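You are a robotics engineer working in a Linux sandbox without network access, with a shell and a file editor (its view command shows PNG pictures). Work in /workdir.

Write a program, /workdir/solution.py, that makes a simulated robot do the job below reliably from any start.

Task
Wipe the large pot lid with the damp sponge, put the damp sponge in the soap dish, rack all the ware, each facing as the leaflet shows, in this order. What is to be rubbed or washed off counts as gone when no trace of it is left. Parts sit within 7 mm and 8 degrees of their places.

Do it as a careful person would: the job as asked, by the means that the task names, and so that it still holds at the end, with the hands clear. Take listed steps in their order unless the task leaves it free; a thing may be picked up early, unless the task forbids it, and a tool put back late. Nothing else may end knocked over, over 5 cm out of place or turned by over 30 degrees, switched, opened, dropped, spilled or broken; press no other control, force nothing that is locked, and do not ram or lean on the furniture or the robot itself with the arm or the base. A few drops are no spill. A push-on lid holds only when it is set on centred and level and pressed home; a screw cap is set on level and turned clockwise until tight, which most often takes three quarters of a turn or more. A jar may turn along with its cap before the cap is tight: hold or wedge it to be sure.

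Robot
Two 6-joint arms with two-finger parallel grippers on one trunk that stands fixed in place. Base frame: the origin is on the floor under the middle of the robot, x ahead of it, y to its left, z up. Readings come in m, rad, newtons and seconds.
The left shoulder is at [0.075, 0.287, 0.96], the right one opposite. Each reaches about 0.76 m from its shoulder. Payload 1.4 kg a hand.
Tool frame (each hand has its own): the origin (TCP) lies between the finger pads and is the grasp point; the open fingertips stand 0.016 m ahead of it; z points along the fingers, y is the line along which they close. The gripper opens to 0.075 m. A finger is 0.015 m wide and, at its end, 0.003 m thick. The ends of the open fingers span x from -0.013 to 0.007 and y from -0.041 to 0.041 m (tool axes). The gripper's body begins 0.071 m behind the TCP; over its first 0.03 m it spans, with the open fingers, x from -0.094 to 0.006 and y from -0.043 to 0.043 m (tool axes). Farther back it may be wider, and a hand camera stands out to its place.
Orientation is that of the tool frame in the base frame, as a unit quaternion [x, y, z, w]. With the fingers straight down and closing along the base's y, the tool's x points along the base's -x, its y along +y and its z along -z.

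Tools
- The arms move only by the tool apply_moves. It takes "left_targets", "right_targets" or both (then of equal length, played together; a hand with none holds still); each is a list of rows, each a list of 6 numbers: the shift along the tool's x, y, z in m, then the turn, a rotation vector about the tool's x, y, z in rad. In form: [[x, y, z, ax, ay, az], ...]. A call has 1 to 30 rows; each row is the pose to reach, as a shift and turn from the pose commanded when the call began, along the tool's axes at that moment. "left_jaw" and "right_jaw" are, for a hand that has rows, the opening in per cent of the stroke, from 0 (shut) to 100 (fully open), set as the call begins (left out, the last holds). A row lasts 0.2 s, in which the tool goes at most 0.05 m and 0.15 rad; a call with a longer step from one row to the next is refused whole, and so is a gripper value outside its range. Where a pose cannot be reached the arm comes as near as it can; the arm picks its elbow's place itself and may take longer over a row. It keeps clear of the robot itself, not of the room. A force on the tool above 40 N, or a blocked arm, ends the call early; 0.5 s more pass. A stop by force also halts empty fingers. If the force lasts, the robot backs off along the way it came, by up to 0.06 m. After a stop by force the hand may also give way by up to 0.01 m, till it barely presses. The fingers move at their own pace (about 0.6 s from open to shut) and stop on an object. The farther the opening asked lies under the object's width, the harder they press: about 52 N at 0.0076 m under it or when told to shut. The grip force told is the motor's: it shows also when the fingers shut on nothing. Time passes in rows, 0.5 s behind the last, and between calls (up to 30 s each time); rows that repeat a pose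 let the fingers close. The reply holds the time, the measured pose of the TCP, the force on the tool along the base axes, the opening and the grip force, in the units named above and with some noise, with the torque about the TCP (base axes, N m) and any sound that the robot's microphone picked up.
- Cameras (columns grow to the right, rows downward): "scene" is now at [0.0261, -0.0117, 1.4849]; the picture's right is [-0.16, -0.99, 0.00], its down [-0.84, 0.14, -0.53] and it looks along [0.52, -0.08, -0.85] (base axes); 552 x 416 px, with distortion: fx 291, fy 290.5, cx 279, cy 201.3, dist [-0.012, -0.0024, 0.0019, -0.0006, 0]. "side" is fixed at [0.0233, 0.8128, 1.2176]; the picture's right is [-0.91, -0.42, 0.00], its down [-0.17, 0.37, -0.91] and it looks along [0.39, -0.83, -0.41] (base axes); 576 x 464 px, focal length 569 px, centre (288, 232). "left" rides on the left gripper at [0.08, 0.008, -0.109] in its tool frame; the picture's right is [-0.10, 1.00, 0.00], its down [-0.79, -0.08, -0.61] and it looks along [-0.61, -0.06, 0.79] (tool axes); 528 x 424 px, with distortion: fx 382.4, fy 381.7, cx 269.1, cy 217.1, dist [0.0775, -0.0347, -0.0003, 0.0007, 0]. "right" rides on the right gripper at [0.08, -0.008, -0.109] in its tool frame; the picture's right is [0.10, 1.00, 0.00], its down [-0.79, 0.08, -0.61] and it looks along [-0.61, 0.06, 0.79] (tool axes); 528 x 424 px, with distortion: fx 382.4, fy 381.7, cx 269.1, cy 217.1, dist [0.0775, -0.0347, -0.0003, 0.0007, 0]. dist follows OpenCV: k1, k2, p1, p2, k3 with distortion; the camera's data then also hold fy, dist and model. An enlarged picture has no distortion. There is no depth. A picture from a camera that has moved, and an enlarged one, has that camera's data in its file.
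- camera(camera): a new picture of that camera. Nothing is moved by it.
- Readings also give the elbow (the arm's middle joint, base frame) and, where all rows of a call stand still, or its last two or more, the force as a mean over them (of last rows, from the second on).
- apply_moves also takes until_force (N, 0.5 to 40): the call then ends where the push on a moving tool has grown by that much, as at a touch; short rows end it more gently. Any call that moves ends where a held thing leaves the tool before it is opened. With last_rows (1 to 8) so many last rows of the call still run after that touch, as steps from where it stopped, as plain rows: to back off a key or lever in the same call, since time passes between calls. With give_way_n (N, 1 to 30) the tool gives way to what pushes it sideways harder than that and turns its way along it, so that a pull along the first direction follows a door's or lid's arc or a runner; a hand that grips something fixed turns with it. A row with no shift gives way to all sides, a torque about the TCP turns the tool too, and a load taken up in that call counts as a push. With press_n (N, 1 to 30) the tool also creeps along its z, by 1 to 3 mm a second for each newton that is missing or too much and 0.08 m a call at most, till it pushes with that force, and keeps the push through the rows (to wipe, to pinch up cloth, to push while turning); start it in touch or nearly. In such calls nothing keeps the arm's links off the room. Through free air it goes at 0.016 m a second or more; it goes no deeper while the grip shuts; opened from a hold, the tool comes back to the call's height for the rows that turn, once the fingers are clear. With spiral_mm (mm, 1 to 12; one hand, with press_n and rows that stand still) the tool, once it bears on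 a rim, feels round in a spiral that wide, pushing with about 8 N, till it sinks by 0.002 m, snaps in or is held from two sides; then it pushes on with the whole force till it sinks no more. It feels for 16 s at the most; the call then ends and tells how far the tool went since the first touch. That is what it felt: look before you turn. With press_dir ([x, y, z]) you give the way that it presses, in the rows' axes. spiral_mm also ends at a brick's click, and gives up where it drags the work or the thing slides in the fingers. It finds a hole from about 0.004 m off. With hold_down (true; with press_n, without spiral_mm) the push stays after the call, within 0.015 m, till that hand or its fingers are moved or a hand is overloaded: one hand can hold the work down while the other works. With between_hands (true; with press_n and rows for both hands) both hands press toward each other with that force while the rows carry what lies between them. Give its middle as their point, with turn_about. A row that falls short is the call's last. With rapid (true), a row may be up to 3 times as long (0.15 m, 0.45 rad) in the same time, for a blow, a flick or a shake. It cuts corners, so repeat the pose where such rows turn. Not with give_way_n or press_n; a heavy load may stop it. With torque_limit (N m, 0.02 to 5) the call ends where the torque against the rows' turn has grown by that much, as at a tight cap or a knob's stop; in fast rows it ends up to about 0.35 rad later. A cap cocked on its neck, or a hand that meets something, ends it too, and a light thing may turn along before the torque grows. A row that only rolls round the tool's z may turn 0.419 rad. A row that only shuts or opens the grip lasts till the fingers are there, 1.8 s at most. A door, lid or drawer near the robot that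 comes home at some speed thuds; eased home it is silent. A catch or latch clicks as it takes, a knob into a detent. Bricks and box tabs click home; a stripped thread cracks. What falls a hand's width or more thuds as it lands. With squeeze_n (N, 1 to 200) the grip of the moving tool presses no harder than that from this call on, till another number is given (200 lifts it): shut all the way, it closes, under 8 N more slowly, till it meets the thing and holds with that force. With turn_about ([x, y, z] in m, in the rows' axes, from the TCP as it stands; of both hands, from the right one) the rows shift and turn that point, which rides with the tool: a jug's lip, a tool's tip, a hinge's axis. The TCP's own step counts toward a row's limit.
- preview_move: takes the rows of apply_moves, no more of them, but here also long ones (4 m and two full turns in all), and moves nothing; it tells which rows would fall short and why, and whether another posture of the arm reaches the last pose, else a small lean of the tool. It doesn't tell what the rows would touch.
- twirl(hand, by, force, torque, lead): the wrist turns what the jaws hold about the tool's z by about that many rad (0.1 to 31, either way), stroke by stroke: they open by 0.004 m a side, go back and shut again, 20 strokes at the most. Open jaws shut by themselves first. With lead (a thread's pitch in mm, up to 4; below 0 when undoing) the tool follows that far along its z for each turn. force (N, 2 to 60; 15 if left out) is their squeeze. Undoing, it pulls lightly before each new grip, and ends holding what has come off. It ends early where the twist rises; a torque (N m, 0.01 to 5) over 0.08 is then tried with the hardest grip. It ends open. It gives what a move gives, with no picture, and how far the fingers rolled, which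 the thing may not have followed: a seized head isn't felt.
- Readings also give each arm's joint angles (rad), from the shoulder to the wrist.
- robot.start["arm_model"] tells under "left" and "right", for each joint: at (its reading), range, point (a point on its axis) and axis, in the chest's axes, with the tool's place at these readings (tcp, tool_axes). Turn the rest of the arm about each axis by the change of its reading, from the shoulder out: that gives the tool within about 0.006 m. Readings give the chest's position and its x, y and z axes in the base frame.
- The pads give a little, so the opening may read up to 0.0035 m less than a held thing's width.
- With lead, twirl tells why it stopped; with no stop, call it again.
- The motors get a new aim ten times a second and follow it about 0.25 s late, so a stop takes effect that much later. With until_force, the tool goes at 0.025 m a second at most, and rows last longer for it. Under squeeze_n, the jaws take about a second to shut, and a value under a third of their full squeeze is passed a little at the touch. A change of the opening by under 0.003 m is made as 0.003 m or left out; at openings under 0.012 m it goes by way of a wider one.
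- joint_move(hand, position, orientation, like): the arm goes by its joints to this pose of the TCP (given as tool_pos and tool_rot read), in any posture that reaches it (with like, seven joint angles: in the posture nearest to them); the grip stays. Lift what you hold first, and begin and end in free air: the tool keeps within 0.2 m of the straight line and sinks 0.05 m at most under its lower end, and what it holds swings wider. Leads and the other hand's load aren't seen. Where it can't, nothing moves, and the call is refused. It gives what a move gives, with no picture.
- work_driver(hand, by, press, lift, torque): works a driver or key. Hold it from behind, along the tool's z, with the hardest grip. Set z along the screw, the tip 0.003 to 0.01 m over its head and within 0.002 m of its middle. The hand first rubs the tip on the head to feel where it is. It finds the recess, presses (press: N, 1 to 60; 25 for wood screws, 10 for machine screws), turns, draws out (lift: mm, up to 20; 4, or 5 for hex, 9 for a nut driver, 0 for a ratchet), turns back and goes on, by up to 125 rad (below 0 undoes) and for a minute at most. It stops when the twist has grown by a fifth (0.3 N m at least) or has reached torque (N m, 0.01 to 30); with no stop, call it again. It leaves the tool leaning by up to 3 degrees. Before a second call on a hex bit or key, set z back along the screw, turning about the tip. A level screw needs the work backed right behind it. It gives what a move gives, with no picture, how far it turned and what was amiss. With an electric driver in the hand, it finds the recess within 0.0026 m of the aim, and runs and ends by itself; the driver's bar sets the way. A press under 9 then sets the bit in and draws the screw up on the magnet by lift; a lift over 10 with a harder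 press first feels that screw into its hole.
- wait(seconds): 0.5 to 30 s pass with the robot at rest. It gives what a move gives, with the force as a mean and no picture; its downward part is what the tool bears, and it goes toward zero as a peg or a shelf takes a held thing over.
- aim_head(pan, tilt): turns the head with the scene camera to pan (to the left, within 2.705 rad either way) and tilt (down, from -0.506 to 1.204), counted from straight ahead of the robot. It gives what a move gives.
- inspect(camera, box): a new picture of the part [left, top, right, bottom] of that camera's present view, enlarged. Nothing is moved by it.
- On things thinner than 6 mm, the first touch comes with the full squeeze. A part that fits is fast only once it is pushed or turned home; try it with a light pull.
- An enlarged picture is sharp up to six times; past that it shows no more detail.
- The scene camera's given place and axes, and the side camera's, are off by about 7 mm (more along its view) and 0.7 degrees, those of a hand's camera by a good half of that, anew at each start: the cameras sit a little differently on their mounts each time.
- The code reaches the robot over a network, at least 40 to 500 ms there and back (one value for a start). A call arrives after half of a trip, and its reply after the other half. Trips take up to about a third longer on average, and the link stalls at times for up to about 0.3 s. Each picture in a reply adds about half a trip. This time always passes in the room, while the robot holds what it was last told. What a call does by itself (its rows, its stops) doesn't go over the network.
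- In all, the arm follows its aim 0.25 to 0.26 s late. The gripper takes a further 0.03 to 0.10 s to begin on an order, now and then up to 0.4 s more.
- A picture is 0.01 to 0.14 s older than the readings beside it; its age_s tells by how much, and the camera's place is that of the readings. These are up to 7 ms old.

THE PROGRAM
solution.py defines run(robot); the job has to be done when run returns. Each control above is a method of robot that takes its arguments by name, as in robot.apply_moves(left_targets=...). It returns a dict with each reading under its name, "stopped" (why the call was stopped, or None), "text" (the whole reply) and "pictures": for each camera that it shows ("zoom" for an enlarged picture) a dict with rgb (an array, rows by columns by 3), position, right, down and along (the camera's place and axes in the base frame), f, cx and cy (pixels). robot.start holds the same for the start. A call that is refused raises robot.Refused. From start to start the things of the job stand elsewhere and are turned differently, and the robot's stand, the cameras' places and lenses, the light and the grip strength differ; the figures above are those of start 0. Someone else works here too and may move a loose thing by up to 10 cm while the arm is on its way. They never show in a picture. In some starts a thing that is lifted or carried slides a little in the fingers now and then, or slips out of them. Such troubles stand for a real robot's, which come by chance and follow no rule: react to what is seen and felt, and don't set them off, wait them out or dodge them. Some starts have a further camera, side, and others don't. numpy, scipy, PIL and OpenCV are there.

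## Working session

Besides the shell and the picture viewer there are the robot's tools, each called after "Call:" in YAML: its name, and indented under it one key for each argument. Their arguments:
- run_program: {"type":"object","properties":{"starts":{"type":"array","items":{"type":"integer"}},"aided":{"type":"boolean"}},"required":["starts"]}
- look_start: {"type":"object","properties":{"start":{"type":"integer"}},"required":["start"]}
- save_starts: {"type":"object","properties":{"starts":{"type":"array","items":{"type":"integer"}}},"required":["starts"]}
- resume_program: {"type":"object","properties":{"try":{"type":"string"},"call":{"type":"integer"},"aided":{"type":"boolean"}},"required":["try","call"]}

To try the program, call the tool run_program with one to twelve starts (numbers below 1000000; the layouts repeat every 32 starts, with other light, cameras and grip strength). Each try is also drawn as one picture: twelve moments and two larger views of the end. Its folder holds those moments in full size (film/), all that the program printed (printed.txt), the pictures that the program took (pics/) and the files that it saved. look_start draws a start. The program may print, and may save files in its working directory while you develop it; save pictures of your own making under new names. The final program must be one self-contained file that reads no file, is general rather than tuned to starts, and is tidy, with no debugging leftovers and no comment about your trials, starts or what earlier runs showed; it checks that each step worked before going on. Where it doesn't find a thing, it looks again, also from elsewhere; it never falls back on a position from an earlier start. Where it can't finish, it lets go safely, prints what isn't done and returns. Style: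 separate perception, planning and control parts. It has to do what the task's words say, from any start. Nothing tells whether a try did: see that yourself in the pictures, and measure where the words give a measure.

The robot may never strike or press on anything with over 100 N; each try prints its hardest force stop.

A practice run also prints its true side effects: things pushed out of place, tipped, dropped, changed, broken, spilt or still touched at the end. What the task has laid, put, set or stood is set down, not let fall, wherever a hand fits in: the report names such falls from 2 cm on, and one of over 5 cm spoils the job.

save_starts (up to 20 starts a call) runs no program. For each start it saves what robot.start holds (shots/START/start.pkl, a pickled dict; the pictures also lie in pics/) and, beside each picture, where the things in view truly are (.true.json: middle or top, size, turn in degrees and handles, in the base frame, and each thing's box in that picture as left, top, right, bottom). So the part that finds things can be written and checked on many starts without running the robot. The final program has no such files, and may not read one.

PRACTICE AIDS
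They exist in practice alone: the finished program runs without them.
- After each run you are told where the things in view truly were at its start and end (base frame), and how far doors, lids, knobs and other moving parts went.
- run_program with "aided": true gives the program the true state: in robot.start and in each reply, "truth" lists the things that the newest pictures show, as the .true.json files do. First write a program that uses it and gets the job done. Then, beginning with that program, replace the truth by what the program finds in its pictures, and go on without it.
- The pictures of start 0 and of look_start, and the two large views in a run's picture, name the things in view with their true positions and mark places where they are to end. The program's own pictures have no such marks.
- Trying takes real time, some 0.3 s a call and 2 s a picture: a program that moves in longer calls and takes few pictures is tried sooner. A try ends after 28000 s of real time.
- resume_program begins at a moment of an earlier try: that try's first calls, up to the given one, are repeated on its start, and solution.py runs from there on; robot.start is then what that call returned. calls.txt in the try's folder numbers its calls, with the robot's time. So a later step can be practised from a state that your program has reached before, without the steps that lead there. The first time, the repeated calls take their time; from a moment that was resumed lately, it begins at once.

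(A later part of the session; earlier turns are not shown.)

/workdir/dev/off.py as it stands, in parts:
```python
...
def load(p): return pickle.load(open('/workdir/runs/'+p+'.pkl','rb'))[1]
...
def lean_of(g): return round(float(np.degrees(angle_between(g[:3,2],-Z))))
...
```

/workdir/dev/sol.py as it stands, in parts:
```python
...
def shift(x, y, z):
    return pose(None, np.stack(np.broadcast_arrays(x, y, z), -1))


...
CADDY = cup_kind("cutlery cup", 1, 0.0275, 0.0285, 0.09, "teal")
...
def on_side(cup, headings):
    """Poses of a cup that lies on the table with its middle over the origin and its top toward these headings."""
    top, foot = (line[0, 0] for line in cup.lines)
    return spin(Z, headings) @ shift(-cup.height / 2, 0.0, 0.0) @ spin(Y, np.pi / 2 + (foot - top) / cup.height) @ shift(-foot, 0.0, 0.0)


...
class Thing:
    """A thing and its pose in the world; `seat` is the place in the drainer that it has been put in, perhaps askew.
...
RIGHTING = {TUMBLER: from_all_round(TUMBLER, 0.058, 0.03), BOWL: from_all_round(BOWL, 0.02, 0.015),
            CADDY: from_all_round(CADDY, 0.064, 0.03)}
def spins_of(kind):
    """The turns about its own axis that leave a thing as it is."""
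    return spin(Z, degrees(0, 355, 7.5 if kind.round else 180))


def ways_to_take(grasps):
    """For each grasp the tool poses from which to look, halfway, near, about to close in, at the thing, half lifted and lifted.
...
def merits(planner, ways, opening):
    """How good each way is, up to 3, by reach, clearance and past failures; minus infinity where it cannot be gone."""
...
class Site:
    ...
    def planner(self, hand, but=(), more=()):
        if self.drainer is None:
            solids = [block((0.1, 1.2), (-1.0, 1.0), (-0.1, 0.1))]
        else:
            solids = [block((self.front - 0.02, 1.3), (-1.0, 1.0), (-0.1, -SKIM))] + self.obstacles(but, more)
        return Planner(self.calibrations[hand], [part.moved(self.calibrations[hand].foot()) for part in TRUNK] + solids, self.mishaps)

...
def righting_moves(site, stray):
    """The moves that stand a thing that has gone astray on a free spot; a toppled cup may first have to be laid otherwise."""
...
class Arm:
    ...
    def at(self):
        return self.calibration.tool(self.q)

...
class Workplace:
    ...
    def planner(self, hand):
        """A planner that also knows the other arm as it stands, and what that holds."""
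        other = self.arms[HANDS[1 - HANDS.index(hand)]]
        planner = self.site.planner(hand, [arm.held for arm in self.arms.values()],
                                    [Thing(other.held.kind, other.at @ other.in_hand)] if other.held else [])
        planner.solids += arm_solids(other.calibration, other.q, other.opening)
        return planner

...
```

View /workdir/runs/056_start175/film.png

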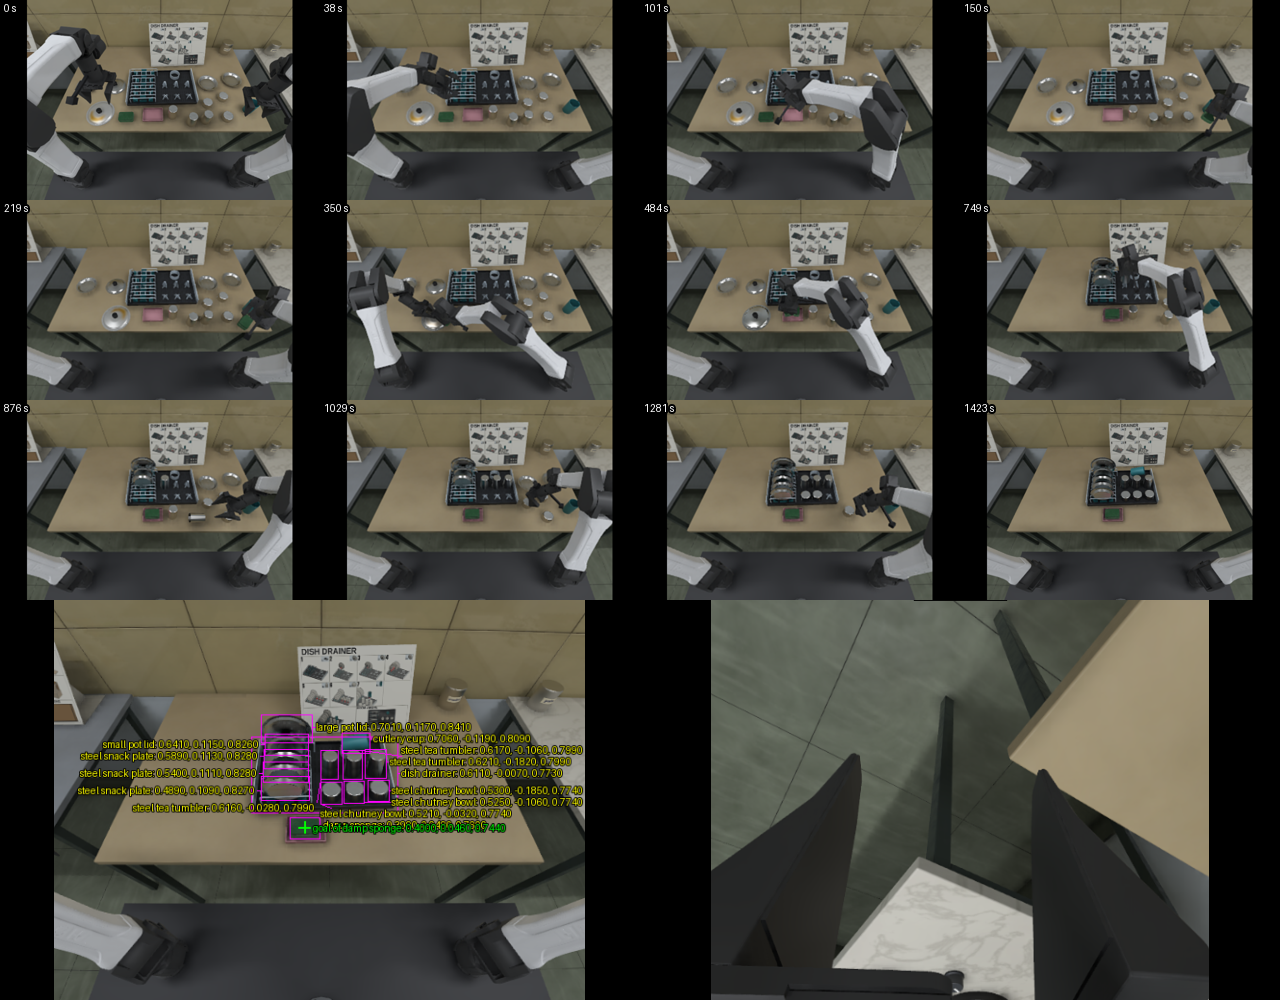

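View /workdir/runs/056_start177/film.png

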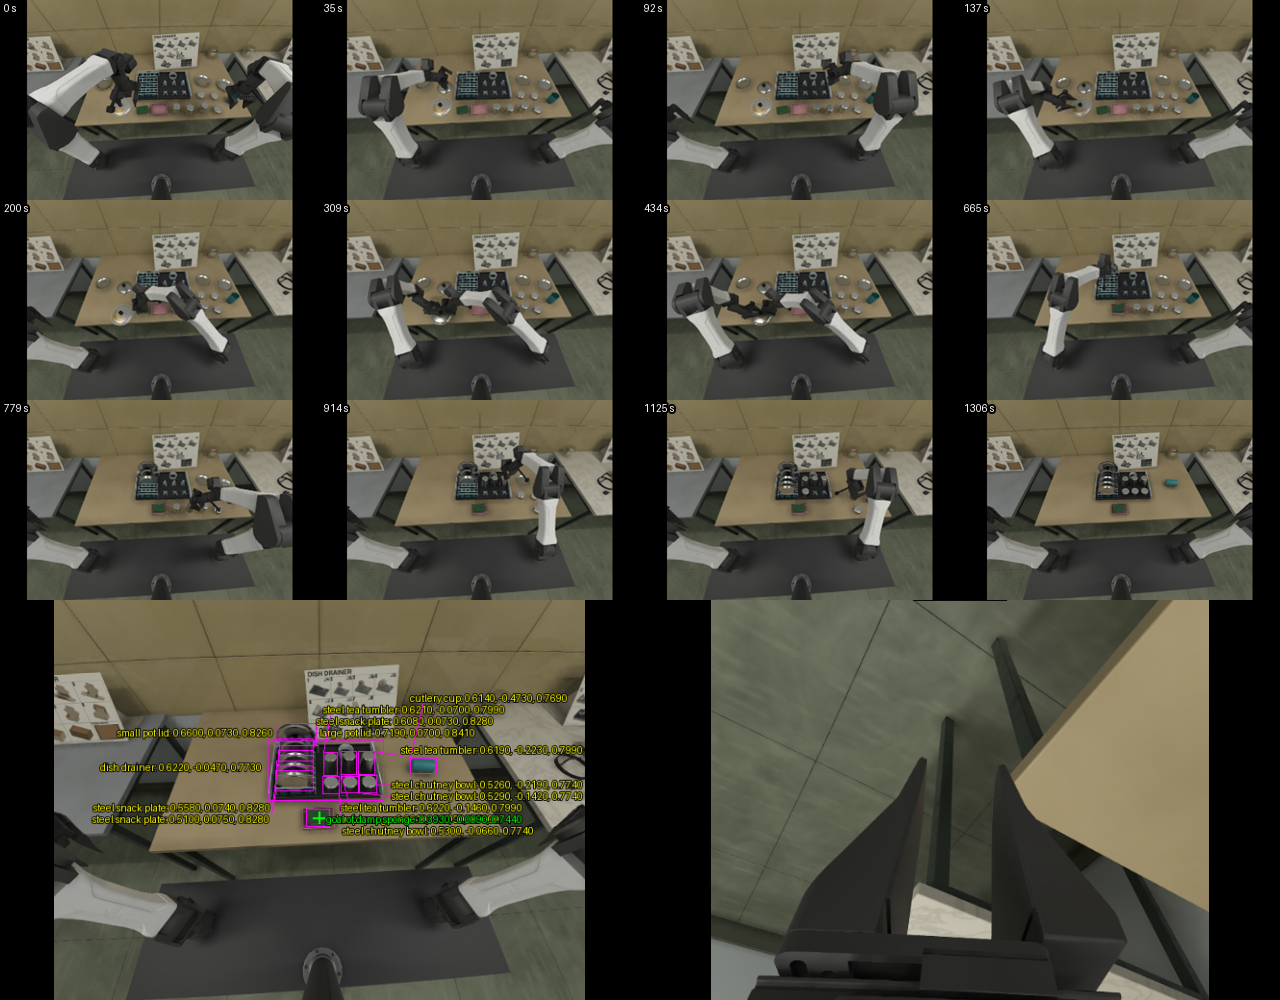

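```bash
cd /workdir && cat src/30_things.py | sed -n '1,256p' | grep -n -E '^def |^class '; for s in 175 177; do echo == $s; python3 - $s <<'E'
import glob,os,sys
run='/workdir/runs/056_start'+sys.argv[1]
calls=[(int(l.split()[0]),float(l.split()[1]),l.split()[3]) for l in open(run+'/calls.txt') if l[0].isdigit()]
pics=[c for c in calls if c[2] in('camera','inspect')]
f=sorted((p for p in glob.glob(run+'/pics/*.png') if '/000_' not in p),key=lambda p:int(os.path.basename(p).split('_')[0]))
out=[];n=0
for c,p in zip(pics,f):
    if c[2]=='inspect': n+=1;continue
    if n>3: out.append('S')
    n=0;out.append('%s(c%d,%ds)'%(os.path.basename(p)[:-4],c[0],c[1]))
print(' '.join(out[-42:]))
E
done
```

```text
5:def inner_edges(view, kind, at, step):
17:def thing_edges(kind, on_table=True, step=3.0):
29:def edge_scores(views, edges, at, shifts=np.zeros((1, 3))):
43:def tints(view):
54:def sightings(view, kind, spots, tint=None):
74:def best_fit(views, edges, expected, guesses, shifts, spread, least=0.35):
85:def sight_lying(view, thing, reach):
97:def plate_in_fingers(in_hand, opening, share=1.0):
103:def sight_held(views, kind, in_hand, opening):
115:def is_seated(view, seat, things, least=0.35):
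125:def dome_pixels(view, lid, angles, radii):
129:def yellowness(view, lid, angles, glare):
138:def find_stain(view, lid):
149:def is_clean(view, lid, tool):
158:def find_things(view, drainer, known):
172:def changes(view, before):
179:class Relief:
211:def erase_edges(view, thing):
218:def alike(A, B):
223:def find_stray(view, before, kind, relief, spots, refuted):
243:def overlap(a, b):
249:def table_front(view, drainer):
== 175
662_right(c612,876s) 665_right(c615,879s) 673_right(c623,896s) S 698_right(c647,925s) 703_right(c652,929s) 713_right(c662,945s) S 741_right(c689,977s) 746_right(c694,982s) 754_right(c702,995s) S 781_right(c729,1027s) 787_right(c734,1031s) 796_right(c743,1045s) S 824_right(c771,1077s) 826_right(c773,1079s) 838_right(c784,1097s) 853_right(c799,1115s) S 884_right(c829,1148s) 887_right(c832,1151s) 896_right(c841,1169s) S 928_right(c873,1202s) 934_right(c879,1207s) 943_right(c887,1220s) S 967_right(c911,1243s) 969_right(c913,1244s) S 1002_right(c945,1281s) 1005_right(c948,1284s) 1012_right(c955,1297s) S 1039_right(c982,1322s) 1043_right(c986,1326s) 1051_right(c994,1340s) 1063_right(c1005,1353s) 1075_right(c1017,1369s) 1088_right(c1030,1386s)
== 177
S 421_left(c374,694s) 424_left(c377,698s) 438_left(c390,720s) S 462_right(c413,764s) 467_right(c418,769s) 476_right(c426,785s) S 497_right(c446,824s) 502_right(c451,830s) 510_right(c459,845s) S 531_right(c479,882s) 535_right(c483,887s) 542_right(c490,901s) S 561_right(c508,939s) 564_right(c511,942s) 575_right(c522,961s) S 597_right(c543,995s) 601_right(c547,1000s) 613_right(c558,1021s) S 635_right(c580,1056s) 639_right(c584,1061s) 652_right(c596,1083s) S 675_right(c619,1119s) 679_right(c623,1123s) S 706_right(c649,1167s) 712_right(c655,1174s) 722_right(c664,1189s) S 741_right(c683,1218s) 746_right(c688,1223s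) 758_right(c700,1241s) S 778_right(c719,1270s) 781_right(c722,1273s)
```

```bash
cd /workdir && ./m.sh 056_start175 'pics/1002_*.png,pics/1005_*.png,pics/1012_*.png,pics/1039_*.png,pics/1051_*.png,pics/1063_*.png,pics/1075_*.png,pics/1088_*.png' 4 330; sed -n '103,114p' src/30_things.py; cd dev; export OMP_NUM_THREADS=1; cat > t1.py <<'E'
from off import *
fs=sorted(glob.glob('../runs/052_start145/c*.pkl'),key=lambda f:int(f.split('/c')[-1][:-4]))
site=load(fs[-1][8:-4]);site=site.site if hasattr(site,'site') else site['site']
site.things=[t for t in site.things if t.kind is not CADDY];cup=Thing(CADDY,None,astray=True);site.things.append(cup)
for hd in range(-11,349,30):
    cup.at=shift(0.614,-0.473,0.)@on_side(CADDY,np.radians(hd));t=time.time()
    h=RIGHTING[CADDY];pl=site.planner('right',(cup,));g=spins_of(CADDY)[:,None]@h.grasps
    m=merits(pl,ways_to_take(cup.at@g),h.jaw);lev=np.abs((cup.at@spins_of(CADDY))[:,2,1])<0.2
    print(hd,'take any %.1f level %.1f'%(m.max(),m[lev].max()),[(round(float(m.merit),1),lean_of(m.hold)) for m in righting_moves(site,cup)],round(time.time()-t,1))
E
timeout 500 python3 t1.py
```

```text
8
def sight_held(views, kind, in_hand, opening):
    """The pose of a held thing in the tool frame, or None.  The views' poses are given in that frame; the hand's own is first."""
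    edges, steps, pinch, give = thing_edges(kind, False), np.arange(-0.014, 0.0141, 0.001), PADS, 1.0
    if kind is PLATE:
        steps, pinch, give = steps[10:-10], PINCH, 0.03
        in_hand = max(plate_in_fingers(in_hand, opening, np.linspace(0.5, 1.4, 10)),
                      key=lambda at: edge_scores(views[:1], edges, at, np.outer(steps / 4, Y)).max())
    guesses = pinch @ spin(Y, degrees(-33, 33, 3) if kind in LIDS else degrees(-24, 24, 3)) @ inverse(pinch) @ in_hand
    spread = (0.004, 0.001 * give, 0.004, 0.02 * give, 0.02, 0.01 * give)
    return best_fit(views, edges, in_hand, guesses, corners(steps, (0.0,), steps), spread)


-11 take any 3.0 level 3.0 [(2.8, 120), (3.0, 60)] 2.0
19 take any 3.0 level 3.0 [(3.0, 120), (3.0, 60)] 2.1
49 take any 2.9 level 2.9 [(2.6, 105), (3.0, 60)] 2.8
79 take any 2.4 level -inf [] 4.2
109 take any 3.0 level 3.0 [(2.7, 50)] 0.1
139 take any 3.0 level 3.0 [(2.7, 50)] 0.1
169 take any 3.0 level 3.0 [(2.3, 40)] 0.1
199 take any 3.0 level 3.0 [(2.3, 40)] 0.0
229 take any 3.0 level 3.0 [(2.8, 60)] 0.1
259 take any 2.5 level -inf [] 4.0
289 take any 2.9 level 2.9 [(2.3, 120), (3.0, 60)] 2.4
319 take any 3.0 level 3.0 [(2.8, 120), (3.0, 60)] 1.9
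```

View /workdir/pics/m.png

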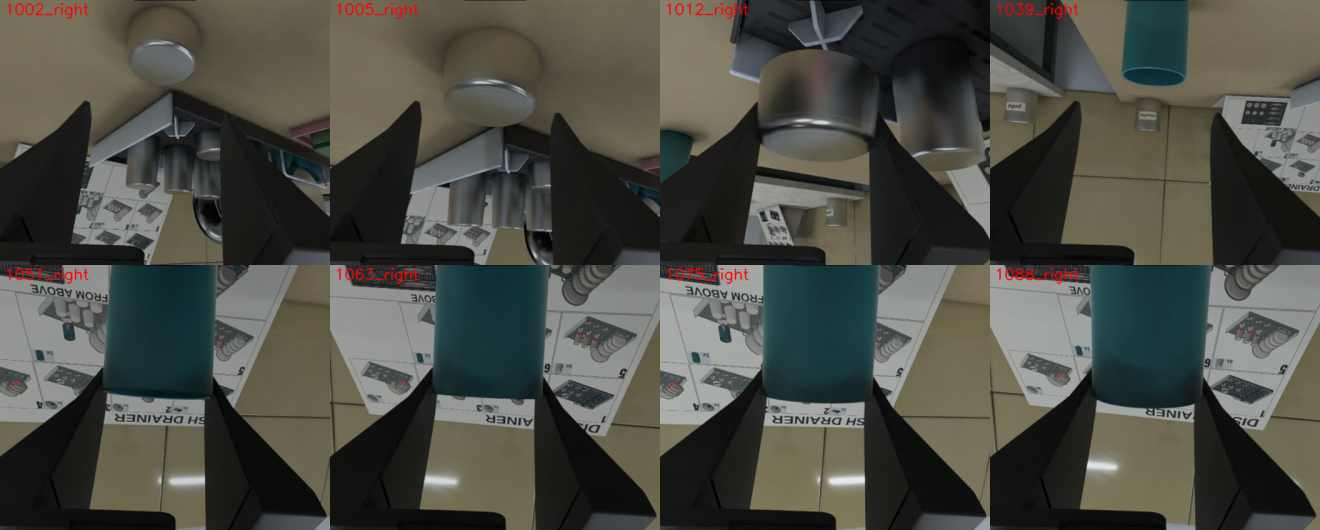

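```bash
cd /workdir && ls src dev | head -80 && wc -l src/*.py && cat src/60_grasps.py
```

```text
dev:
__pycache__
a.txt
b.txt
clean99.png
clean_044.py
clean_047.py
clean_052.py
clean_055.py
d0.txt
d1.txt
debug.py
drops.py
dry.py
dryA.txt
dryB.txt
e.py
e1.py
e10.py
e11.py
e2.py
e3.py
e4.py
e5.py
e6.py
e7.py
e8.py
e9.py
edit.py
fronts.pkl
full.py
ins.py
kin.py
layouts.pkl
lids.py
lint.py
mk_mos.py
mkposes.py
mkposes2.py
o1.txt
o2.txt
occ.npy
off.py
p1.py
p2.py
p3.py
p4.py
p5.py
par.py
pinch.py
plan0.py
poses.pkl
poses2.pkl
prof.out
rack.py
rack18.py
rackm.py
rackonly.py
racks.pkl
sm.sh
sol.py
sol_dry.py
src_039
src_041
src_042
src_044
src_046
src_047
src_051
src_052
src_053
src_055
src_ctx5
src_ctx6
src_ctx7
surv.py
t1.py
t10.py
t11.py
t12.py
   153 src/00_geometry.py
   252 src/10_models.py
   332 src/20_camera.py
   256 src/30_things.py
   131 src/40_kinematics.py
   141 src/50_planning.py
   165 src/60_grasps.py
   383 src/65_strategy.py
   124 src/70_control.py
   178 src/80_workplace.py
   234 src/85_steps.py
   239 src/90_job.py
  2588 total
# ======================================================================================
# Planning: grasps and the ways into the seats
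# ======================================================================================

LOOK_BACK, NEAR_BACK, ENTRY_BACK, LOOK_HEIGHT, LIFT = 0.11, 0.04, 0.022, 0.105, 0.06


@dataclass
class Handling:
    """How a kind of thing is taken; grasps and holds are tool poses in the thing's frame."""
    grasps: np.ndarray  # as the fingers shut
    holds: np.ndarray  # once the thing hangs in them
    costs: np.ndarray
    jaw: float  # the opening on the way in
    widths: tuple  # the openings that tell that it is held
    release: float  # the opening that lets it go, at least
    squeeze: float
    bite: float = 0.0  # the least opening at which the first touch is deep enough


def from_above(heights, leans, best, *rest):
    """Grasps that pinch a thing's axis at these heights, the lower the better, with the hand leaning by these degrees."""
    heights, leans = (grid.ravel() for grid in np.meshgrid(heights, leans, indexing="ij"))
    grasps = tool_pose(np.outer(heights, Z), 0.0, np.radians(leans)) @ inverse(PADS)
    return Handling(grasps, grasps, np.abs(leans - best) / 90 + 150 * (heights - heights.min()), *rest)


def swivelled(hold, angle):
    """A hold after the hand has turned by this angle about the line between its pads."""
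    return hold @ PADS @ spin(-Y, angle) @ inverse(PADS)


def swivel_in(kind, hold):
    """How far a thing is swivelled in the fingers for this hold: the table keeps the hand from lying along a lid."""
    return np.radians(40) * (kind in LIDS) * (hold[..., 2, 2] > -0.35)


def by_knob():
    lid = from_above(KNOB_MIDDLE, (-39, -35, -30, -25, 0, 20, 35, 45, 52, 58, 92, 98), -35, 0.06, (0.024, 0.034), 0.046, 50.0)
    return replace(lid, grasps=swivelled(lid.holds, -swivel_in(LARGE_LID, lid.holds)))


def by_flange():
    """A plate is pinched by its flange from the side; as it is lifted it lines up with the fingers."""
    tips, rolls = shift(0.0, 0.0, -FINGER_TIP), np.tile([-np.pi / 2, np.pi / 2], 3)
    slopes = np.repeat(np.radians([27, 30, 33]), 2)
    return Handling(tool_pose((-0.0585, 0.0, 0.0117), 0.0, np.pi / 2 - slopes, rolls) @ tips,
                    tool_pose((-0.0615, 0.0, FLANGE_Z), 0.0, np.pi / 2, rolls) @ tips,
                    np.repeat([0.0, 0.35, 1.0], 2), 0.017, (0.0008, 0.009), 0.012, 50.0, 0.005)


LEANS, BY_KNOB = range(-20, 61, 10), by_knob()
HANDLING = {SPONGE: from_above((0.02, 0.03), range(-20, 41, 10), 0, STROKE, (0.015, 0.06), 0.064, 10.0),
            LARGE_LID: BY_KNOB, SMALL_LID: BY_KNOB, PLATE: by_flange(),
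            TUMBLER: from_above(0.064, LEANS, 15, STROKE, (0.043, 0.06), 0.062, 15.0),
            BOWL: from_above(0.021, LEANS, 15, STROKE, (0.052, 0.067), 0.069, 15.0),
            CADDY: from_above(0.072, (*LEANS, 55, 65), 15, STROKE, (0.047, 0.06), 0.066, 40.0)}


def from_all_round(cup, near_top, near_foot):
    """Grasps for a cup that has fallen over."""
    leans = np.array([*range(-70, 71, 10), *range(90, 271, 15)])
    grasps = tool_pose(np.outer(np.where(leans < 90, near_top, near_foot), Z), 0.0, np.radians(leans)) @ shift(0.0, 0.0, -0.004)
    return replace(HANDLING[cup], grasps=grasps, holds=grasps, costs=np.zeros(len(leans)))


RIGHTING = {TUMBLER: from_all_round(TUMBLER, 0.058, 0.03), BOWL: from_all_round(BOWL, 0.02, 0.015),
            CADDY: from_all_round(CADDY, 0.064, 0.03)}


def spins_of(kind):
    """The turns about its own axis that leave a thing as it is."""
    return spin(Z, degrees(0, 355, 7.5 if kind.round else 180))


def ways_to_take(grasps):
    """For each grasp the tool poses from which to look, halfway, near, about to close in, at the thing, half lifted and lifted.

    Fingers that stand one above the other close in along the table.
    """
    back, along = grasps @ shift(0.0, 0.0, -LOOK_BACK), grasps[..., :3, 2]
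    lowest = carried(back, hand_points(0.03))[..., 2].min(-1)
    look, near = shift(0.0, 0.0, np.maximum(LOOK_HEIGHT - lowest, 0.0)) @ back, grasps @ shift(0.0, 0.0, -NEAR_BACK)
    entry = pose(None, -ENTRY_BACK * np.where(np.abs(grasps[..., 2:3, 1]) > 0.5, along * [1, 1, 0], along)) @ grasps
    return np.stack([look, (look + near) / 2, near, entry, grasps, shift(0.0, 0.0, LIFT / 2) @ grasps, shift(0.0, 0.0, LIFT) @ grasps], -3)


def ways_to_stand(seat, holds):
    """Tool poses (hovering, lined up, seated, withdrawn) that stand a held thing on a seat, and their costs."""
    seated, above = seat.at @ holds[:, None], seat.ridge - seat.at[2, 3]
    ways = [shift(0.0, 0.0, above + 0.04) @ seated, shift(0.0, 0.0, above + 0.015) @ seated, seated, seated @ shift(0.0, 0.0, -0.06)]
    return np.stack(ways, 2), 0.0


def ways_to_lay(seat, holds):
    """The same for a plate on the table: the hand slopes, so the far edge comes down first and the plate turns in the fingers."""
    tips = holds @ shift(0.0, 0.0, FINGER_TIP)
    tilts, axes = np.radians(28) + np.arcsin(tips[:, 2, 2]), np.cross(Z, tips[:, :3, 2])
    seated = seat.at @ nudged(tips, np.c_[0 * axes, axes * (tilts / norm(axes))[:, None]]) @ shift(0.0, 0.0, -FINGER_TIP)
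    touching = shift(0.0, 0.0, -carried(seated @ inverse(holds), np.vstack(PLATE.parts))[..., 2].min(-1)) @ seated
    withdrawn = pose(None, -0.03 * seated[:, :3, 2] * [1.0, 1.0, 0.2]) @ seated
    return np.stack([shift(0.0, 0.0, 0.04) @ touching, shift(0.0, 0.0, 0.015) @ touching, touching, seated, withdrawn], 1)[:, None], 0.0


def ways_to_ring(seat, holds):
    """The same for the cutlery cup: tipped toward the hand, it dips the low edge of its foot into the ring and slides home.

    Where the reach is short, it goes all the way down tipped, and rights itself.
    """
    outward = (holds[:, None, :3, 2] - holds[:, None, :3, 0]) * [1, 1, 0]
    outward, last = outward / norm(outward)[..., None], degrees(0, 12, 6)

    def tipped(angles, out, up):
        rise = np.outer(up + seat.kind.radius * np.sin(angles), Z)
        return seat.at @ pose(matrix(np.cross(outward, Z) * angles[:, None]), out * outward + rise) @ holds[:, None]

    first, above, seated = np.full(len(last), np.radians(13)), seat.ridge - seat.at[2, 3], tipped(last, 0.0, 0.0)
    ways = [tipped(first, 0.005, above + 0.04), tipped(first, 0.005, above + 0.012), tipped(first, 0.005, above - 0.008),
            tipped(first, -0.008, above - 0.011), tipped((first + last) / 2, -0.004, above - 0.02), seated, seated @ shift(0.0, 0.0, -0.06)]
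    return np.stack(ways, 2), 6 * last


def ways_to_slot(seat, holds):
    """The same for a lid or plate: its rim dips between the wires, moves up to the rear one and goes down.

    Where the reach is short, it leans; a plate then goes as deep as the slot lets it, and for the rest turns in the fingers.
    """
    flange = seat.at @ shift(0.0, 0.0, FLANGE_Z if seat.kind is PLATE else 0.0)
    rear, foot = flange[:3, 2] * (1 if seat.kind is PLATE else -1), pose(None, flange[:3, 3] - seat.kind.radius * Z)
    leans, axis, depth = degrees(3, 21 if seat.kind is PLATE else 9, 3), np.cross(rear, Z), WIRE_Z - foot[2, 3]
    play = np.minimum(leans, np.radians(6 if seat.kind is PLATE else 9))

    def leaning(angles, down=depth, across=0.0):
        return (pose(None, np.multiply.outer(depth - down, Z) + across * rear) @ foot @ spin(axis, angles) @ inverse(foot)
                @ seat.at @ holds[:, None])

    seated = nudged(leaning(play) @ PINCH, np.outer(leans - play, np.r_[0, 0, 0, axis])) @ inverse(PINCH)
    free = np.clip(0.005 / np.tan(leans), 0.017, depth - 0.008)
    ways = [leaning(leans, down, -0.006) for down in (-0.046, -0.016, 0.01)]
    ways += [leaning(leans, np.minimum(free, 0.022)), leaning(leans, free), seated, seated @ shift(0.0, 0.0, -0.05)]
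    return np.stack(ways, 2), 2 * (leans - leans[0]) + 3 * (leans - play)


def merits(planner, ways, opening):
    """How good each way is, up to 3, by reach, clearance and past failures; minus infinity where it cannot be gone."""
    ease, body, ample = planner.ease(ways).min(-1), hand_points(opening), 0.018
    room = np.where(ease > 0, ample, 0.0)
    for stretch in (ways[..., -3:, :, :], ways[..., :-3, :, :]):
        if stretch[room > 0.002].size:
            room[room > 0.002] = np.minimum(room[room > 0.002], planner.room(stretch[room > 0.002], body, ample).min(-1))
    failures = sum((norm(((ways - T) * [0.04, 0.04, 0.04, 1.0]).reshape(ways.shape[:-2] + (16,))) < 0.012).any(-1) for T in planner.mishaps)
    return np.where(room > 0.002, np.minimum(ease / 0.3, 1.0) + 2 * room / ample - 0.6 * failures, -np.inf)


def ways_to_seat(planner, seat, holds):
    """For each hold, the merit and the tool poses of the best way to bring the thing to its seat."""
    if seat.any_way_round:
        scores, ways = ways_to_seat(planner, replace(seat, any_way_round=False), spins_of(seat.kind) @ holds[0])
        return np.full(len(holds), scores.max()), [ways[scores.argmax()]] * len(holds)
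    plain = ways_to_lay if seat.kind is PLATE else ways_to_stand
    ways, costs = {WIRE_Z: ways_to_slot, RING_TOP: ways_to_ring}.get(seat.ridge, plain)(seat, holds)
    scores = merits(planner, ways, HANDLING[seat.kind].release) - costs
    return scores.max(1), ways[np.arange(len(holds)), scores.argmax(1)]
```

```bash
cd /workdir && cat src/65_strategy.py
```

```text
# ======================================================================================
# Planning: which hand moves what, and in which order
# ======================================================================================

GOOD = 1.7  # the merit from which a plan is taken without looking further


class Site:
    """What is where on the table, and how the arms stand to it."""

    def __init__(self, calibrations):
        self.calibrations = calibrations
        self.drainer, self.home, self.front = None, None, None  # its pose, its first pose, the x of the table's edge
        self.things, self.seats, self.stain_seen, self.mishaps = [], [], False, []

    @property
    def middle(self):
        return self.home[:3, 3]

    @property
    def near_end(self):
        """The sign of the drainer's x at the end that faces the robot."""
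        return -np.sign(self.home[0, 0])

    def drainer_is_displaced(self):
        return self.drainer is not None and norm(gap(self.drainer, self.home)[:3]) > 0.043

    def loose(self, kind):
        return [thing for thing in self.things if thing.kind is kind and thing.seat is None]

    def the(self, kind):
        if not self.loose(kind):
            raise Trouble(f"the {kind.name} is not in sight")
        return self.loose(kind)[0]

    def sponge_is_in_dish(self):
        return any(lies_in(sponge, dish) and not sponge.astray for sponge in self.loose(SPONGE) for dish in self.loose(DISH))

    def open_seats(self):
        return [seat for seat in self.seats if all(thing.seat is not seat for thing in self.things)]

    def racked_parts(self):
        return [part for thing in self.things if thing.seat for part in thing.parts]

    def move_drainer(self, at):
        moved, self.drainer = at @ inverse(self.drainer), at
        for seat in self.seats:
            seat.at, seat.rest = moved @ seat.at, moved @ seat.rest
        for thing in self.things:
            thing.at = thing.seat.rest if thing.seat else thing.at

    def obstacles(self, but=(), more=()):
        """The solids on the table, without some things and with others that are not there yet.

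        What stands behind the drainer is left alone, and cups that could topple get a wide berth.
        """
        things = [thing for thing in self.things + list(more) if thing not in but]
        berths = [drum(thing.kind.radius + 0.002, 0.03, thing.kind.height + 0.005).moved(thing.at)
                  for thing in things if thing.kind in (TUMBLER, CADDY) and not thing.seat]
        behind = block((self.middle[0] + 0.17, 1.3), (-0.9, self.middle[1] + 0.2), (0.0, 0.3))
        return ([behind] + [solid.moved(self.drainer) for solid in DRAINER_SOLIDS]
                + berths + [solid for thing in things for solid in thing.solids])

    def planner(self, hand, but=(), more=()):
        if self.drainer is None:
            solids = [block((0.1, 1.2), (-1.0, 1.0), (-0.1, 0.1))]
        else:
            solids = [block((self.front - 0.02, 1.3), (-1.0, 1.0), (-0.1, -SKIM))] + self.obstacles(but, more)
        return Planner(self.calibrations[hand], [part.moved(self.calibrations[hand].foot()) for part in TRUNK] + solids, self.mishaps)

    def free_spots(self, thing, step, but=(), more=()):
        """Poses on the table where a thing would stand clear, the nearest to it first."""
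        (x, y, _), radius = self.middle, thing.kind.radius
        spots = corners(np.arange(self.front + 0.75 * radius, x + 0.1, step), y + np.arange(-0.52, 0.53, step), (0.0,))
        rings = np.vstack([circle(radius, 0.006, 24), circle(radius / 2, 0.006, 8)])
        spots = spots[clearance(spots[:, None] + rings, self.obstacles((thing, *but), more)) > 0.013]
        return pose(None, spots[np.argsort(norm(spots - thing.at[:3, 3]))])


@dataclass
class Move:
    """A hand, its grasp on a thing, how the thing then hangs in it (both in the thing's frame), and where it goes."""
    merit: float
    hand: str
    thing: Thing
    grasp: np.ndarray
    hold: np.ndarray
    seat: Seat = None


def both(first, second):
    """The merit of two steps, mostly that of the worse."""
    return 0.6 * np.minimum(first, second) + 0.2 * (first + second)


def best_of(moves):
    return max((move for move in moves if move and move.merit > -np.inf), key=lambda move: move.merit, default=None)


def seat_on_table(kind, at):
    return Seat(kind, at, at[2, 3], kind.round)


def way_to_swivel(site, planner, lid, hold, angle):
    """The merit and tool poses of the best way to stand a held lid on its far edge, turn the hand about the knob, and lift it.

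    The lid stands aslant, so that the table keeps it from turning along with the hand, and if it can be away from the front.
    """
    axis, radius, spots = hold[:3, 1], lid.kind.radius, site.free_spots(Thing(BOWL, lid.at), 0.04, (lid,))
    on_edge = spin(axis, np.arctan2(radius, KNOB_MIDDLE) + 0.4 * np.sign(angle)) @ pose(None, radius * np.cross(Z, axis))
    places = (spots[:, None] @ spin(Z, degrees(0, 330, 30)) @ on_edge).reshape(-1, 4, 4)
    ways = shift(0.0, 0.0, [0.04, -0.002, -0.002, -0.002, 0.04]) @ places[:, None] @ swivelled(hold, angle * np.array([0, 0, 0.5, 1, 1]))
    clear = clearance(carried(shift(0.0, 0.0, 0.01) @ places, np.vstack(lid.kind.parts)[::2]), planner.solids) > 0.012
    scores = np.where(clear, merits(planner, ways, 2 * KNOB_RADIUS) - 3 * np.maximum(site.front + 0.1 - places[:, 0, 3], 0.0), -np.inf)
    return scores.max(), ways[scores.argmax()]


def prospects(site, thing, places, seat, more=()):
    """For each pose at which a thing might lie, the best move that takes it from there to a seat, or None."""
    handling, spins, found = HANDLING[thing.kind], spins_of(thing.kind), [None] * len(places)
    if len(places) and toppled(places[0]):
        handling, spins = RIGHTING[thing.kind], spins[np.abs((places[0] @ spins)[:, 2, 1]) < 0.2]
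    for hand in HANDS:
        planner = site.planner(hand, (thing,), more)
        for grasp, hold, cost in zip(handling.grasps, handling.holds, handling.costs):
            turns = spins[(planner.ease(places[:, None] @ spins @ grasp) > 0).any(0)]
            seating = ways_to_seat(planner, seat, turns @ hold)[0] if len(turns) else np.zeros(0)
            if (angle := swivel_in(thing.kind, hold)) and np.isfinite(seating).any():
                seating = np.minimum(seating, way_to_swivel(site, planner, thing, grasp, angle)[0])
            turns, seating = turns[seating > -np.inf], seating[seating > -np.inf]
            if len(turns):
                scores = both(merits(planner, ways_to_take(places[:, None] @ turns @ grasp), handling.jaw), seating) - cost
                found = [best_of([old, Move(row.max(), hand, thing, turns[row.argmax()] @ grasp, turns[row.argmax()] @ hold, seat)])
                         for old, row in zip(found, scores)]
    return found


def direct_move(site, thing, seat):
    return prospects(site, thing, thing.at[None], seat)[0]


def within_reach(site, thing, places):
    """Those of these poses that a hand reaches in a grasp in which it can take the thing."""
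    handling, reached = (RIGHTING if toppled(thing.at) else HANDLING)[thing.kind], np.zeros(len(places), bool)
    for hand in HANDS:
        planner, grasps = site.planner(hand, (thing,)), spins_of(thing.kind)[:, None] @ handling.grasps
        for k in np.flatnonzero(np.isfinite(merits(planner, ways_to_take(thing.at @ grasps), handling.jaw)).any(0)):
            reached |= (planner.ease(places[:, None] @ grasps[:, k]) > 0).any(1)
    return places[reached]


def plan_moves(site, things, seat):
    """The moves that bring one of these things to a seat: one, or two by way of a free spot; none if there is no way."""
    direct = best_of(direct_move(site, thing, seat) for thing in things)
    plans = [[direct]] if direct else []
    for thing in things:
        if plans and worth(plans[-1]) > GOOD:
            break
        places = site.free_spots(thing, 0.04)
        if not thing.kind.round:
            places = (places[:, None] @ spin(Z, degrees(0, 135, 45))).reshape(-1, 4, 4)
        if toppled(thing.at):
            places = (places[:60:4, None] @ on_side(thing.kind, degrees(0, 330, 30))).reshape(-1, 4, 4)
        places = within_reach(site, thing, places)
        ahead = [(move, at) for move, at in zip(prospects(site, thing, places, seat), places) if move]
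        ahead.sort(key=lambda found: -found[0].merit)
        for k, (second, at) in enumerate(ahead[::2] + ahead[1::2]):
            first = direct_move(site, thing, seat_on_table(thing.kind, at))
            plans = sorted(plans + [[first, second]] * bool(first), key=worth)
            if first and first.merit > min(second.merit, 2.0) or k >= (7 if plans else 40):
                break
    return max(plans, key=worth, default=[])


def worth(moves):
    return min(move.merit for move in moves) - 0.4 * (len(moves) - 1)


def righting_moves(site, stray):
    """The moves that stand a thing that has gone astray on a free spot; a toppled cup may first have to be laid otherwise."""
    seats, direct = [seat_on_table(stray.kind, spot) for spot in site.free_spots(stray, 0.07)[:24]], None
    for seat in seats:
        direct = best_of([direct, direct_move(site, stray, seat)])
        if direct and direct.merit > GOOD:
            return [direct]
    plans = [moves for seat in seats[:12:3] if toppled(stray.at) and (moves := plan_moves(site, [stray], seat))]
    return max(plans + [[direct]] * bool(direct), key=worth, default=[])


def access(site, seat, more=()):
    """How well any hand can get at a seat, from -2 (not at all) up to GOOD."""
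    handling, best = HANDLING[seat.kind], -2.0
    for hand in HANDS:
        planner = site.planner(hand, more=more)
        for k in np.argsort(handling.costs):
            best = max(best, ways_to_seat(planner, seat, handling.holds[k:k + 1])[0][0] - handling.costs[k])
            if best > GOOD:
                return GOOD
    return best


def next_moves(site, things):
    """The moves that bring one of these things to the first seat that can be filled well, and without barring the way to another.

    What has gone astray is first stood on the table.
    """
    plans, seats = [], [seat for seat in site.open_seats() if any(thing.kind is seat.kind for thing in things)]
    for thing in things:
        if moves := thing.astray and righting_moves(site, thing):
            plans.append((worth(moves), moves))
            if worth(moves) > 1.0:
                return moves
    for seat in seats:
        if moves := plan_moves(site, [thing for thing in things if thing.kind is seat.kind and not thing.astray], seat):
            filled = [Thing(seat.kind, seat.rest, seat)]
            harms = [access(site, other) - after for other in seats if other is not seat
                     for after in [access(site, other, filled)] if after < GOOD]
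            if worth(moves) > GOOD and max(harms, default=0.0) < 0.15:
                return moves
            gain_by_waiting = max(access(site, seat) - worth(moves), 0.0)
            plans.append((GOOD - gain_by_waiting - 3 * max(harms, default=0.0), moves))
    return max(plans, key=lambda plan: plan[0], default=(0.0, []))[1]


# ----- drawing the drainer nearer, and pushing it back

GYRATION, LONGEST_SHOVE = 0.18, 0.045  # how widely the drainer's weight is spread on the table; how far it is slid in one go


@dataclass
class Shove:
    """The fingers pull or push the drainer at `y` till its middle has slid by `slide` along its x; it turns as it goes."""
    y: float
    slide: float

    @property
    def effect(self):
        turn = spin(Z, -self.slide * self.y / GYRATION ** 2 / 2)
        return turn @ shift(self.slide, 0.0, 0.0) @ turn


def in_the_way(site, shove):
    floor = carried(site.drainer @ shove.effect, corners(np.linspace(-TRAY_X, TRAY_X, 20), np.linspace(-TRAY_Y, TRAY_Y, 32), (0.006,)))
    return [thing for thing in site.things if not thing.seat and clearance(floor, thing.solids) < 0.008]


def way_to_shove(site, shove):
    """The hand for the first stretch of a shove and its poses (clear of the drainer, ready, at the end), or None.

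    To pull, the fingers stand behind the nearest wire; to push, they lean toward the tray's wall.
    """
    sense, stretch = np.sign(shove.slide), replace(shove, slide=np.clip(shove.slide, -LONGEST_SHOVE, LONGEST_SHOVE))
    pushing = sense != site.near_end
    x, z, leans = (TRAY_X + 0.012, 0.028, degrees(18, 54, 6)[::-1]) if pushing else (SLOTS[0][0], WIRE_Z - 0.004, degrees(0, 30, 6))
    leans, rolls = np.repeat(leans, 2), np.tile([np.pi / 2, -np.pi / 2], len(leans))
    ready = tool_pose((site.near_end * x - 0.01 * sense, shove.y, z), np.arccos(-site.near_end), leans, rolls)
    ways = site.drainer @ np.stack([ready @ shift(0.0, 0.0, -0.06), ready, stretch.effect @ shift(0.009 * sense, 0.0, 0.0) @ ready], 1)
    scores = np.array([merits(planner, ways[:, :1 + pushing], 0.0) + 3 * np.minimum(planner.ease(ways).min(-1), 0.2)
                       for planner in map(site.planner, HANDS)]) - 2 * np.abs(leans - leans[0])
    side, best = np.unravel_index(scores.argmax(), scores.shape)
    return (HANDS[side], *ways[best]) if scores.max() > 0.5 else None


def plan_pull(site):
    """The pull, if any, that brings all seats well within reach.  It costs merit if it has to be undone, or if ware is in its way."""
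    slides, best, chosen = np.arange(0.115 - norm(gap(site.drainer, site.home)[:3]), 0.005, -0.007)[::-1], -np.inf, None
    for pull in [None] + [Shove(y, site.near_end * slide) for slide in slides for y in (0.075, 0.12, 0.168)]:
        after, cost = copy(site), 0.0
        if pull:
            after.drainer = site.drainer @ pull.effect
            cost = 0.2 + 6 * abs(pull.slide) + 2 * abs(heading(pull.effect)) if way_to_shove(site, pull) else np.inf
            cost += sum(1.0 if thing.kind in WARE else np.inf for thing in in_the_way(site, pull))
        after.things, merit = [], -cost - 1.5 * after.drainer_is_displaced()
        filled = [Thing(seat.kind, seat.rest, seat) for seat in seats_in(after.drainer)]
        for k, thing in enumerate(filled):
            if merit > best:
                lack = GOOD - access(after, thing.seat, filled[:min(k, len(SLOTS))])
                merit -= lack + 2 * lack ** 2
        if merit > best:
            best, chosen = merit, pull
    return chosen


def move_clear_of(site, pull, thing):
    """A move that takes a thing well out of the way of a pull."""
    spots = site.free_spots(thing, 0.05)
    spots = spots[DRAINER_SOLIDS[0].moved(site.drainer @ pull.effect).distance(spots[:, :3, 3]) > 0.1]
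    return best_of(direct_move(site, thing, seat_on_table(thing.kind, spot)) for spot in spots[:24])


def plan_push(site):
    """The next push toward the drainer's first pose.  Loaded, it is walked back end by end, and stops short of what stands behind."""
    ends = corners((site.near_end * TRAY_X,), (-0.19, 0.19), (0.0,))
    lags = (carried(inverse(site.drainer) @ site.home, ends) - ends)[:, 0] + 0.015 * site.near_end
    y, lag = max(zip(ends[:, 1], lags), key=lambda end: -site.near_end * end[1])
    return Shove(y, lag / (1 + (y / GYRATION) ** 2))


# ----- wiping

WIPE_ARC, WIPE_SWING, WIPE_SLOPE = np.radians(20), np.radians(23), np.radians(14)


@dataclass
class WipePlan:
    """Where the lid is to lie, with x toward the wiping hand; how that holds the sponge, and the other the knob."""
    merit: float
    wiper: str
    holder: str
    at: np.ndarray
    hold: np.ndarray
    knob_grasp: np.ndarray

    def stroke(self, angles, height):
        return shift(0.0, 0.0, height) @ self.at @ sponge_on_dome(angles, WIPE_SLOPE) @ self.hold

    def aside(self, distance):
        """Where the wiping hand waits."""
        return self.stroke(0.0, 0.06) @ shift(0.0, 0.0, -distance)

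    def on_knob(self, angles):
        return self.at @ spin(Z, angles) @ self.knob_grasp


def wipe_plan(site, wiper, holder, hold, places, costs):
    """The best plan to wipe the lid at one of these poses with this hold on the sponge, or None."""
    moved = site.loose(LARGE_LID) + site.loose(SPONGE)
    wiping, holding = site.planner(wiper, moved), site.planner(holder, moved)
    grasps, swings = spin(Z, degrees(150, 210, 15)) @ BY_KNOB.grasps[1], np.array([-WIPE_SWING, 0.0, WIPE_SWING])
    local = WipePlan(0.0, wiper, holder, np.eye(4), hold, grasps[:, None])
    strokes = np.concatenate([local.stroke(np.array([-WIPE_ARC, 0.0, WIPE_ARC]), 0.0), [local.aside(0.04)]])
    ways = places[:, None, None] @ np.concatenate([ways_to_take(grasps)[:, :-2], local.on_knob(swings)], 1)
    near = (wiping.ease(places[:, None] @ strokes).min(-1) > 0) & (holding.ease(ways).min(-1).max(-1) > 0)
    held = merits(holding, ways[near], BY_KNOB.jaw) - [0.3, 0.1, 0.0, 0.1, 0.3]
    scores = both(merits(wiping, places[near, None] @ strokes, 0.04), held.max(-1, initial=-np.inf)) - costs[near]
    for k in np.argsort(-scores)[:np.isfinite(scores).sum()]:
        plan = WipePlan(scores[k], wiper, holder, places[near][k], hold, grasps[held[k].argmax()])
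        other = [solid for q in holding.calibration.joints(plan.on_knob(swings))[0] for solid in arm_solids(holding.calibration, q, 0.046)]
        if Planner(wiping.calibration, other).room(plan.at @ strokes, hand_points(0.04)).min() > 0.018:
            return plan
    return None


def covers(at, sponge):
    """Whether the large lid, laid at this pose, would come too near the sponge."""
    return clearance(carried(at, np.vstack([circle(r, 0.006) for r in (0.04, LARGE_LID.radius)])), sponge.solids) < 0.01


def plan_wipe(site):
    """Where and how to wipe; it costs merit if the lid has to be moved for it, or the sponge."""
    lid, sponge = site.the(LARGE_LID), site.the(SPONGE)
    spots = np.concatenate([[shift(*lid.at[:2, 3], 0.0)], site.free_spots(lid, 0.02, (sponge,))])
    costs, headings = 0.3 * (np.arange(len(spots)) > 0) + 0.6 * covers(spots, sponge), spin(Z, degrees(0, 345, 15))
    places, costs = (spots[:, None] @ headings).reshape(-1, 4, 4), np.repeat(costs, len(headings))
    holds = HANDLING[SPONGE].grasps[[5, 6, 4]]
    plan = best_of(wipe_plan(site, wiper, holder, hold, places, costs + 0.4 * k)
                   for wiper, holder in (HANDS, HANDS[::-1]) for k, hold in enumerate(holds))
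    if plan is None:
        raise Trouble("there is no room for both hands at the lid")
    return plan


def move_aside(site, sponge, plan):
    """A move that takes the sponge out of the lid's way, to where it can be taken again."""
    lid, moves = Thing(LARGE_LID, plan.at), []
    for spot in site.free_spots(sponge, 0.03, more=(lid,))[:24]:
        for at in spot @ spin(Z, degrees(0, 135, 45)):
            onward = prospects(site, sponge, at[None], seat_on_dome(lid, heading(plan.at)), (lid,))[0]
            move = onward and direct_move(site, sponge, seat_on_table(SPONGE, at))
            if move:
                moves.append(replace(move, merit=both(move.merit, onward.merit)))
        if moves and best_of(moves).merit > 2.0:
            break
    return best_of(moves)


def grip_for_wiping(site, sponge, plan):
    """The move by which the wiping hand takes the sponge, where it lies, in its hold for wiping; or None."""
    grasps = spins_of(SPONGE) @ plan.hold
    scores = merits(site.planner(plan.wiper, (sponge,)), ways_to_take(sponge.at @ grasps), STROKE)
    return best_of(Move(score, plan.wiper, sponge, grasp, grasp) for score, grasp in zip(scores, grasps))
```

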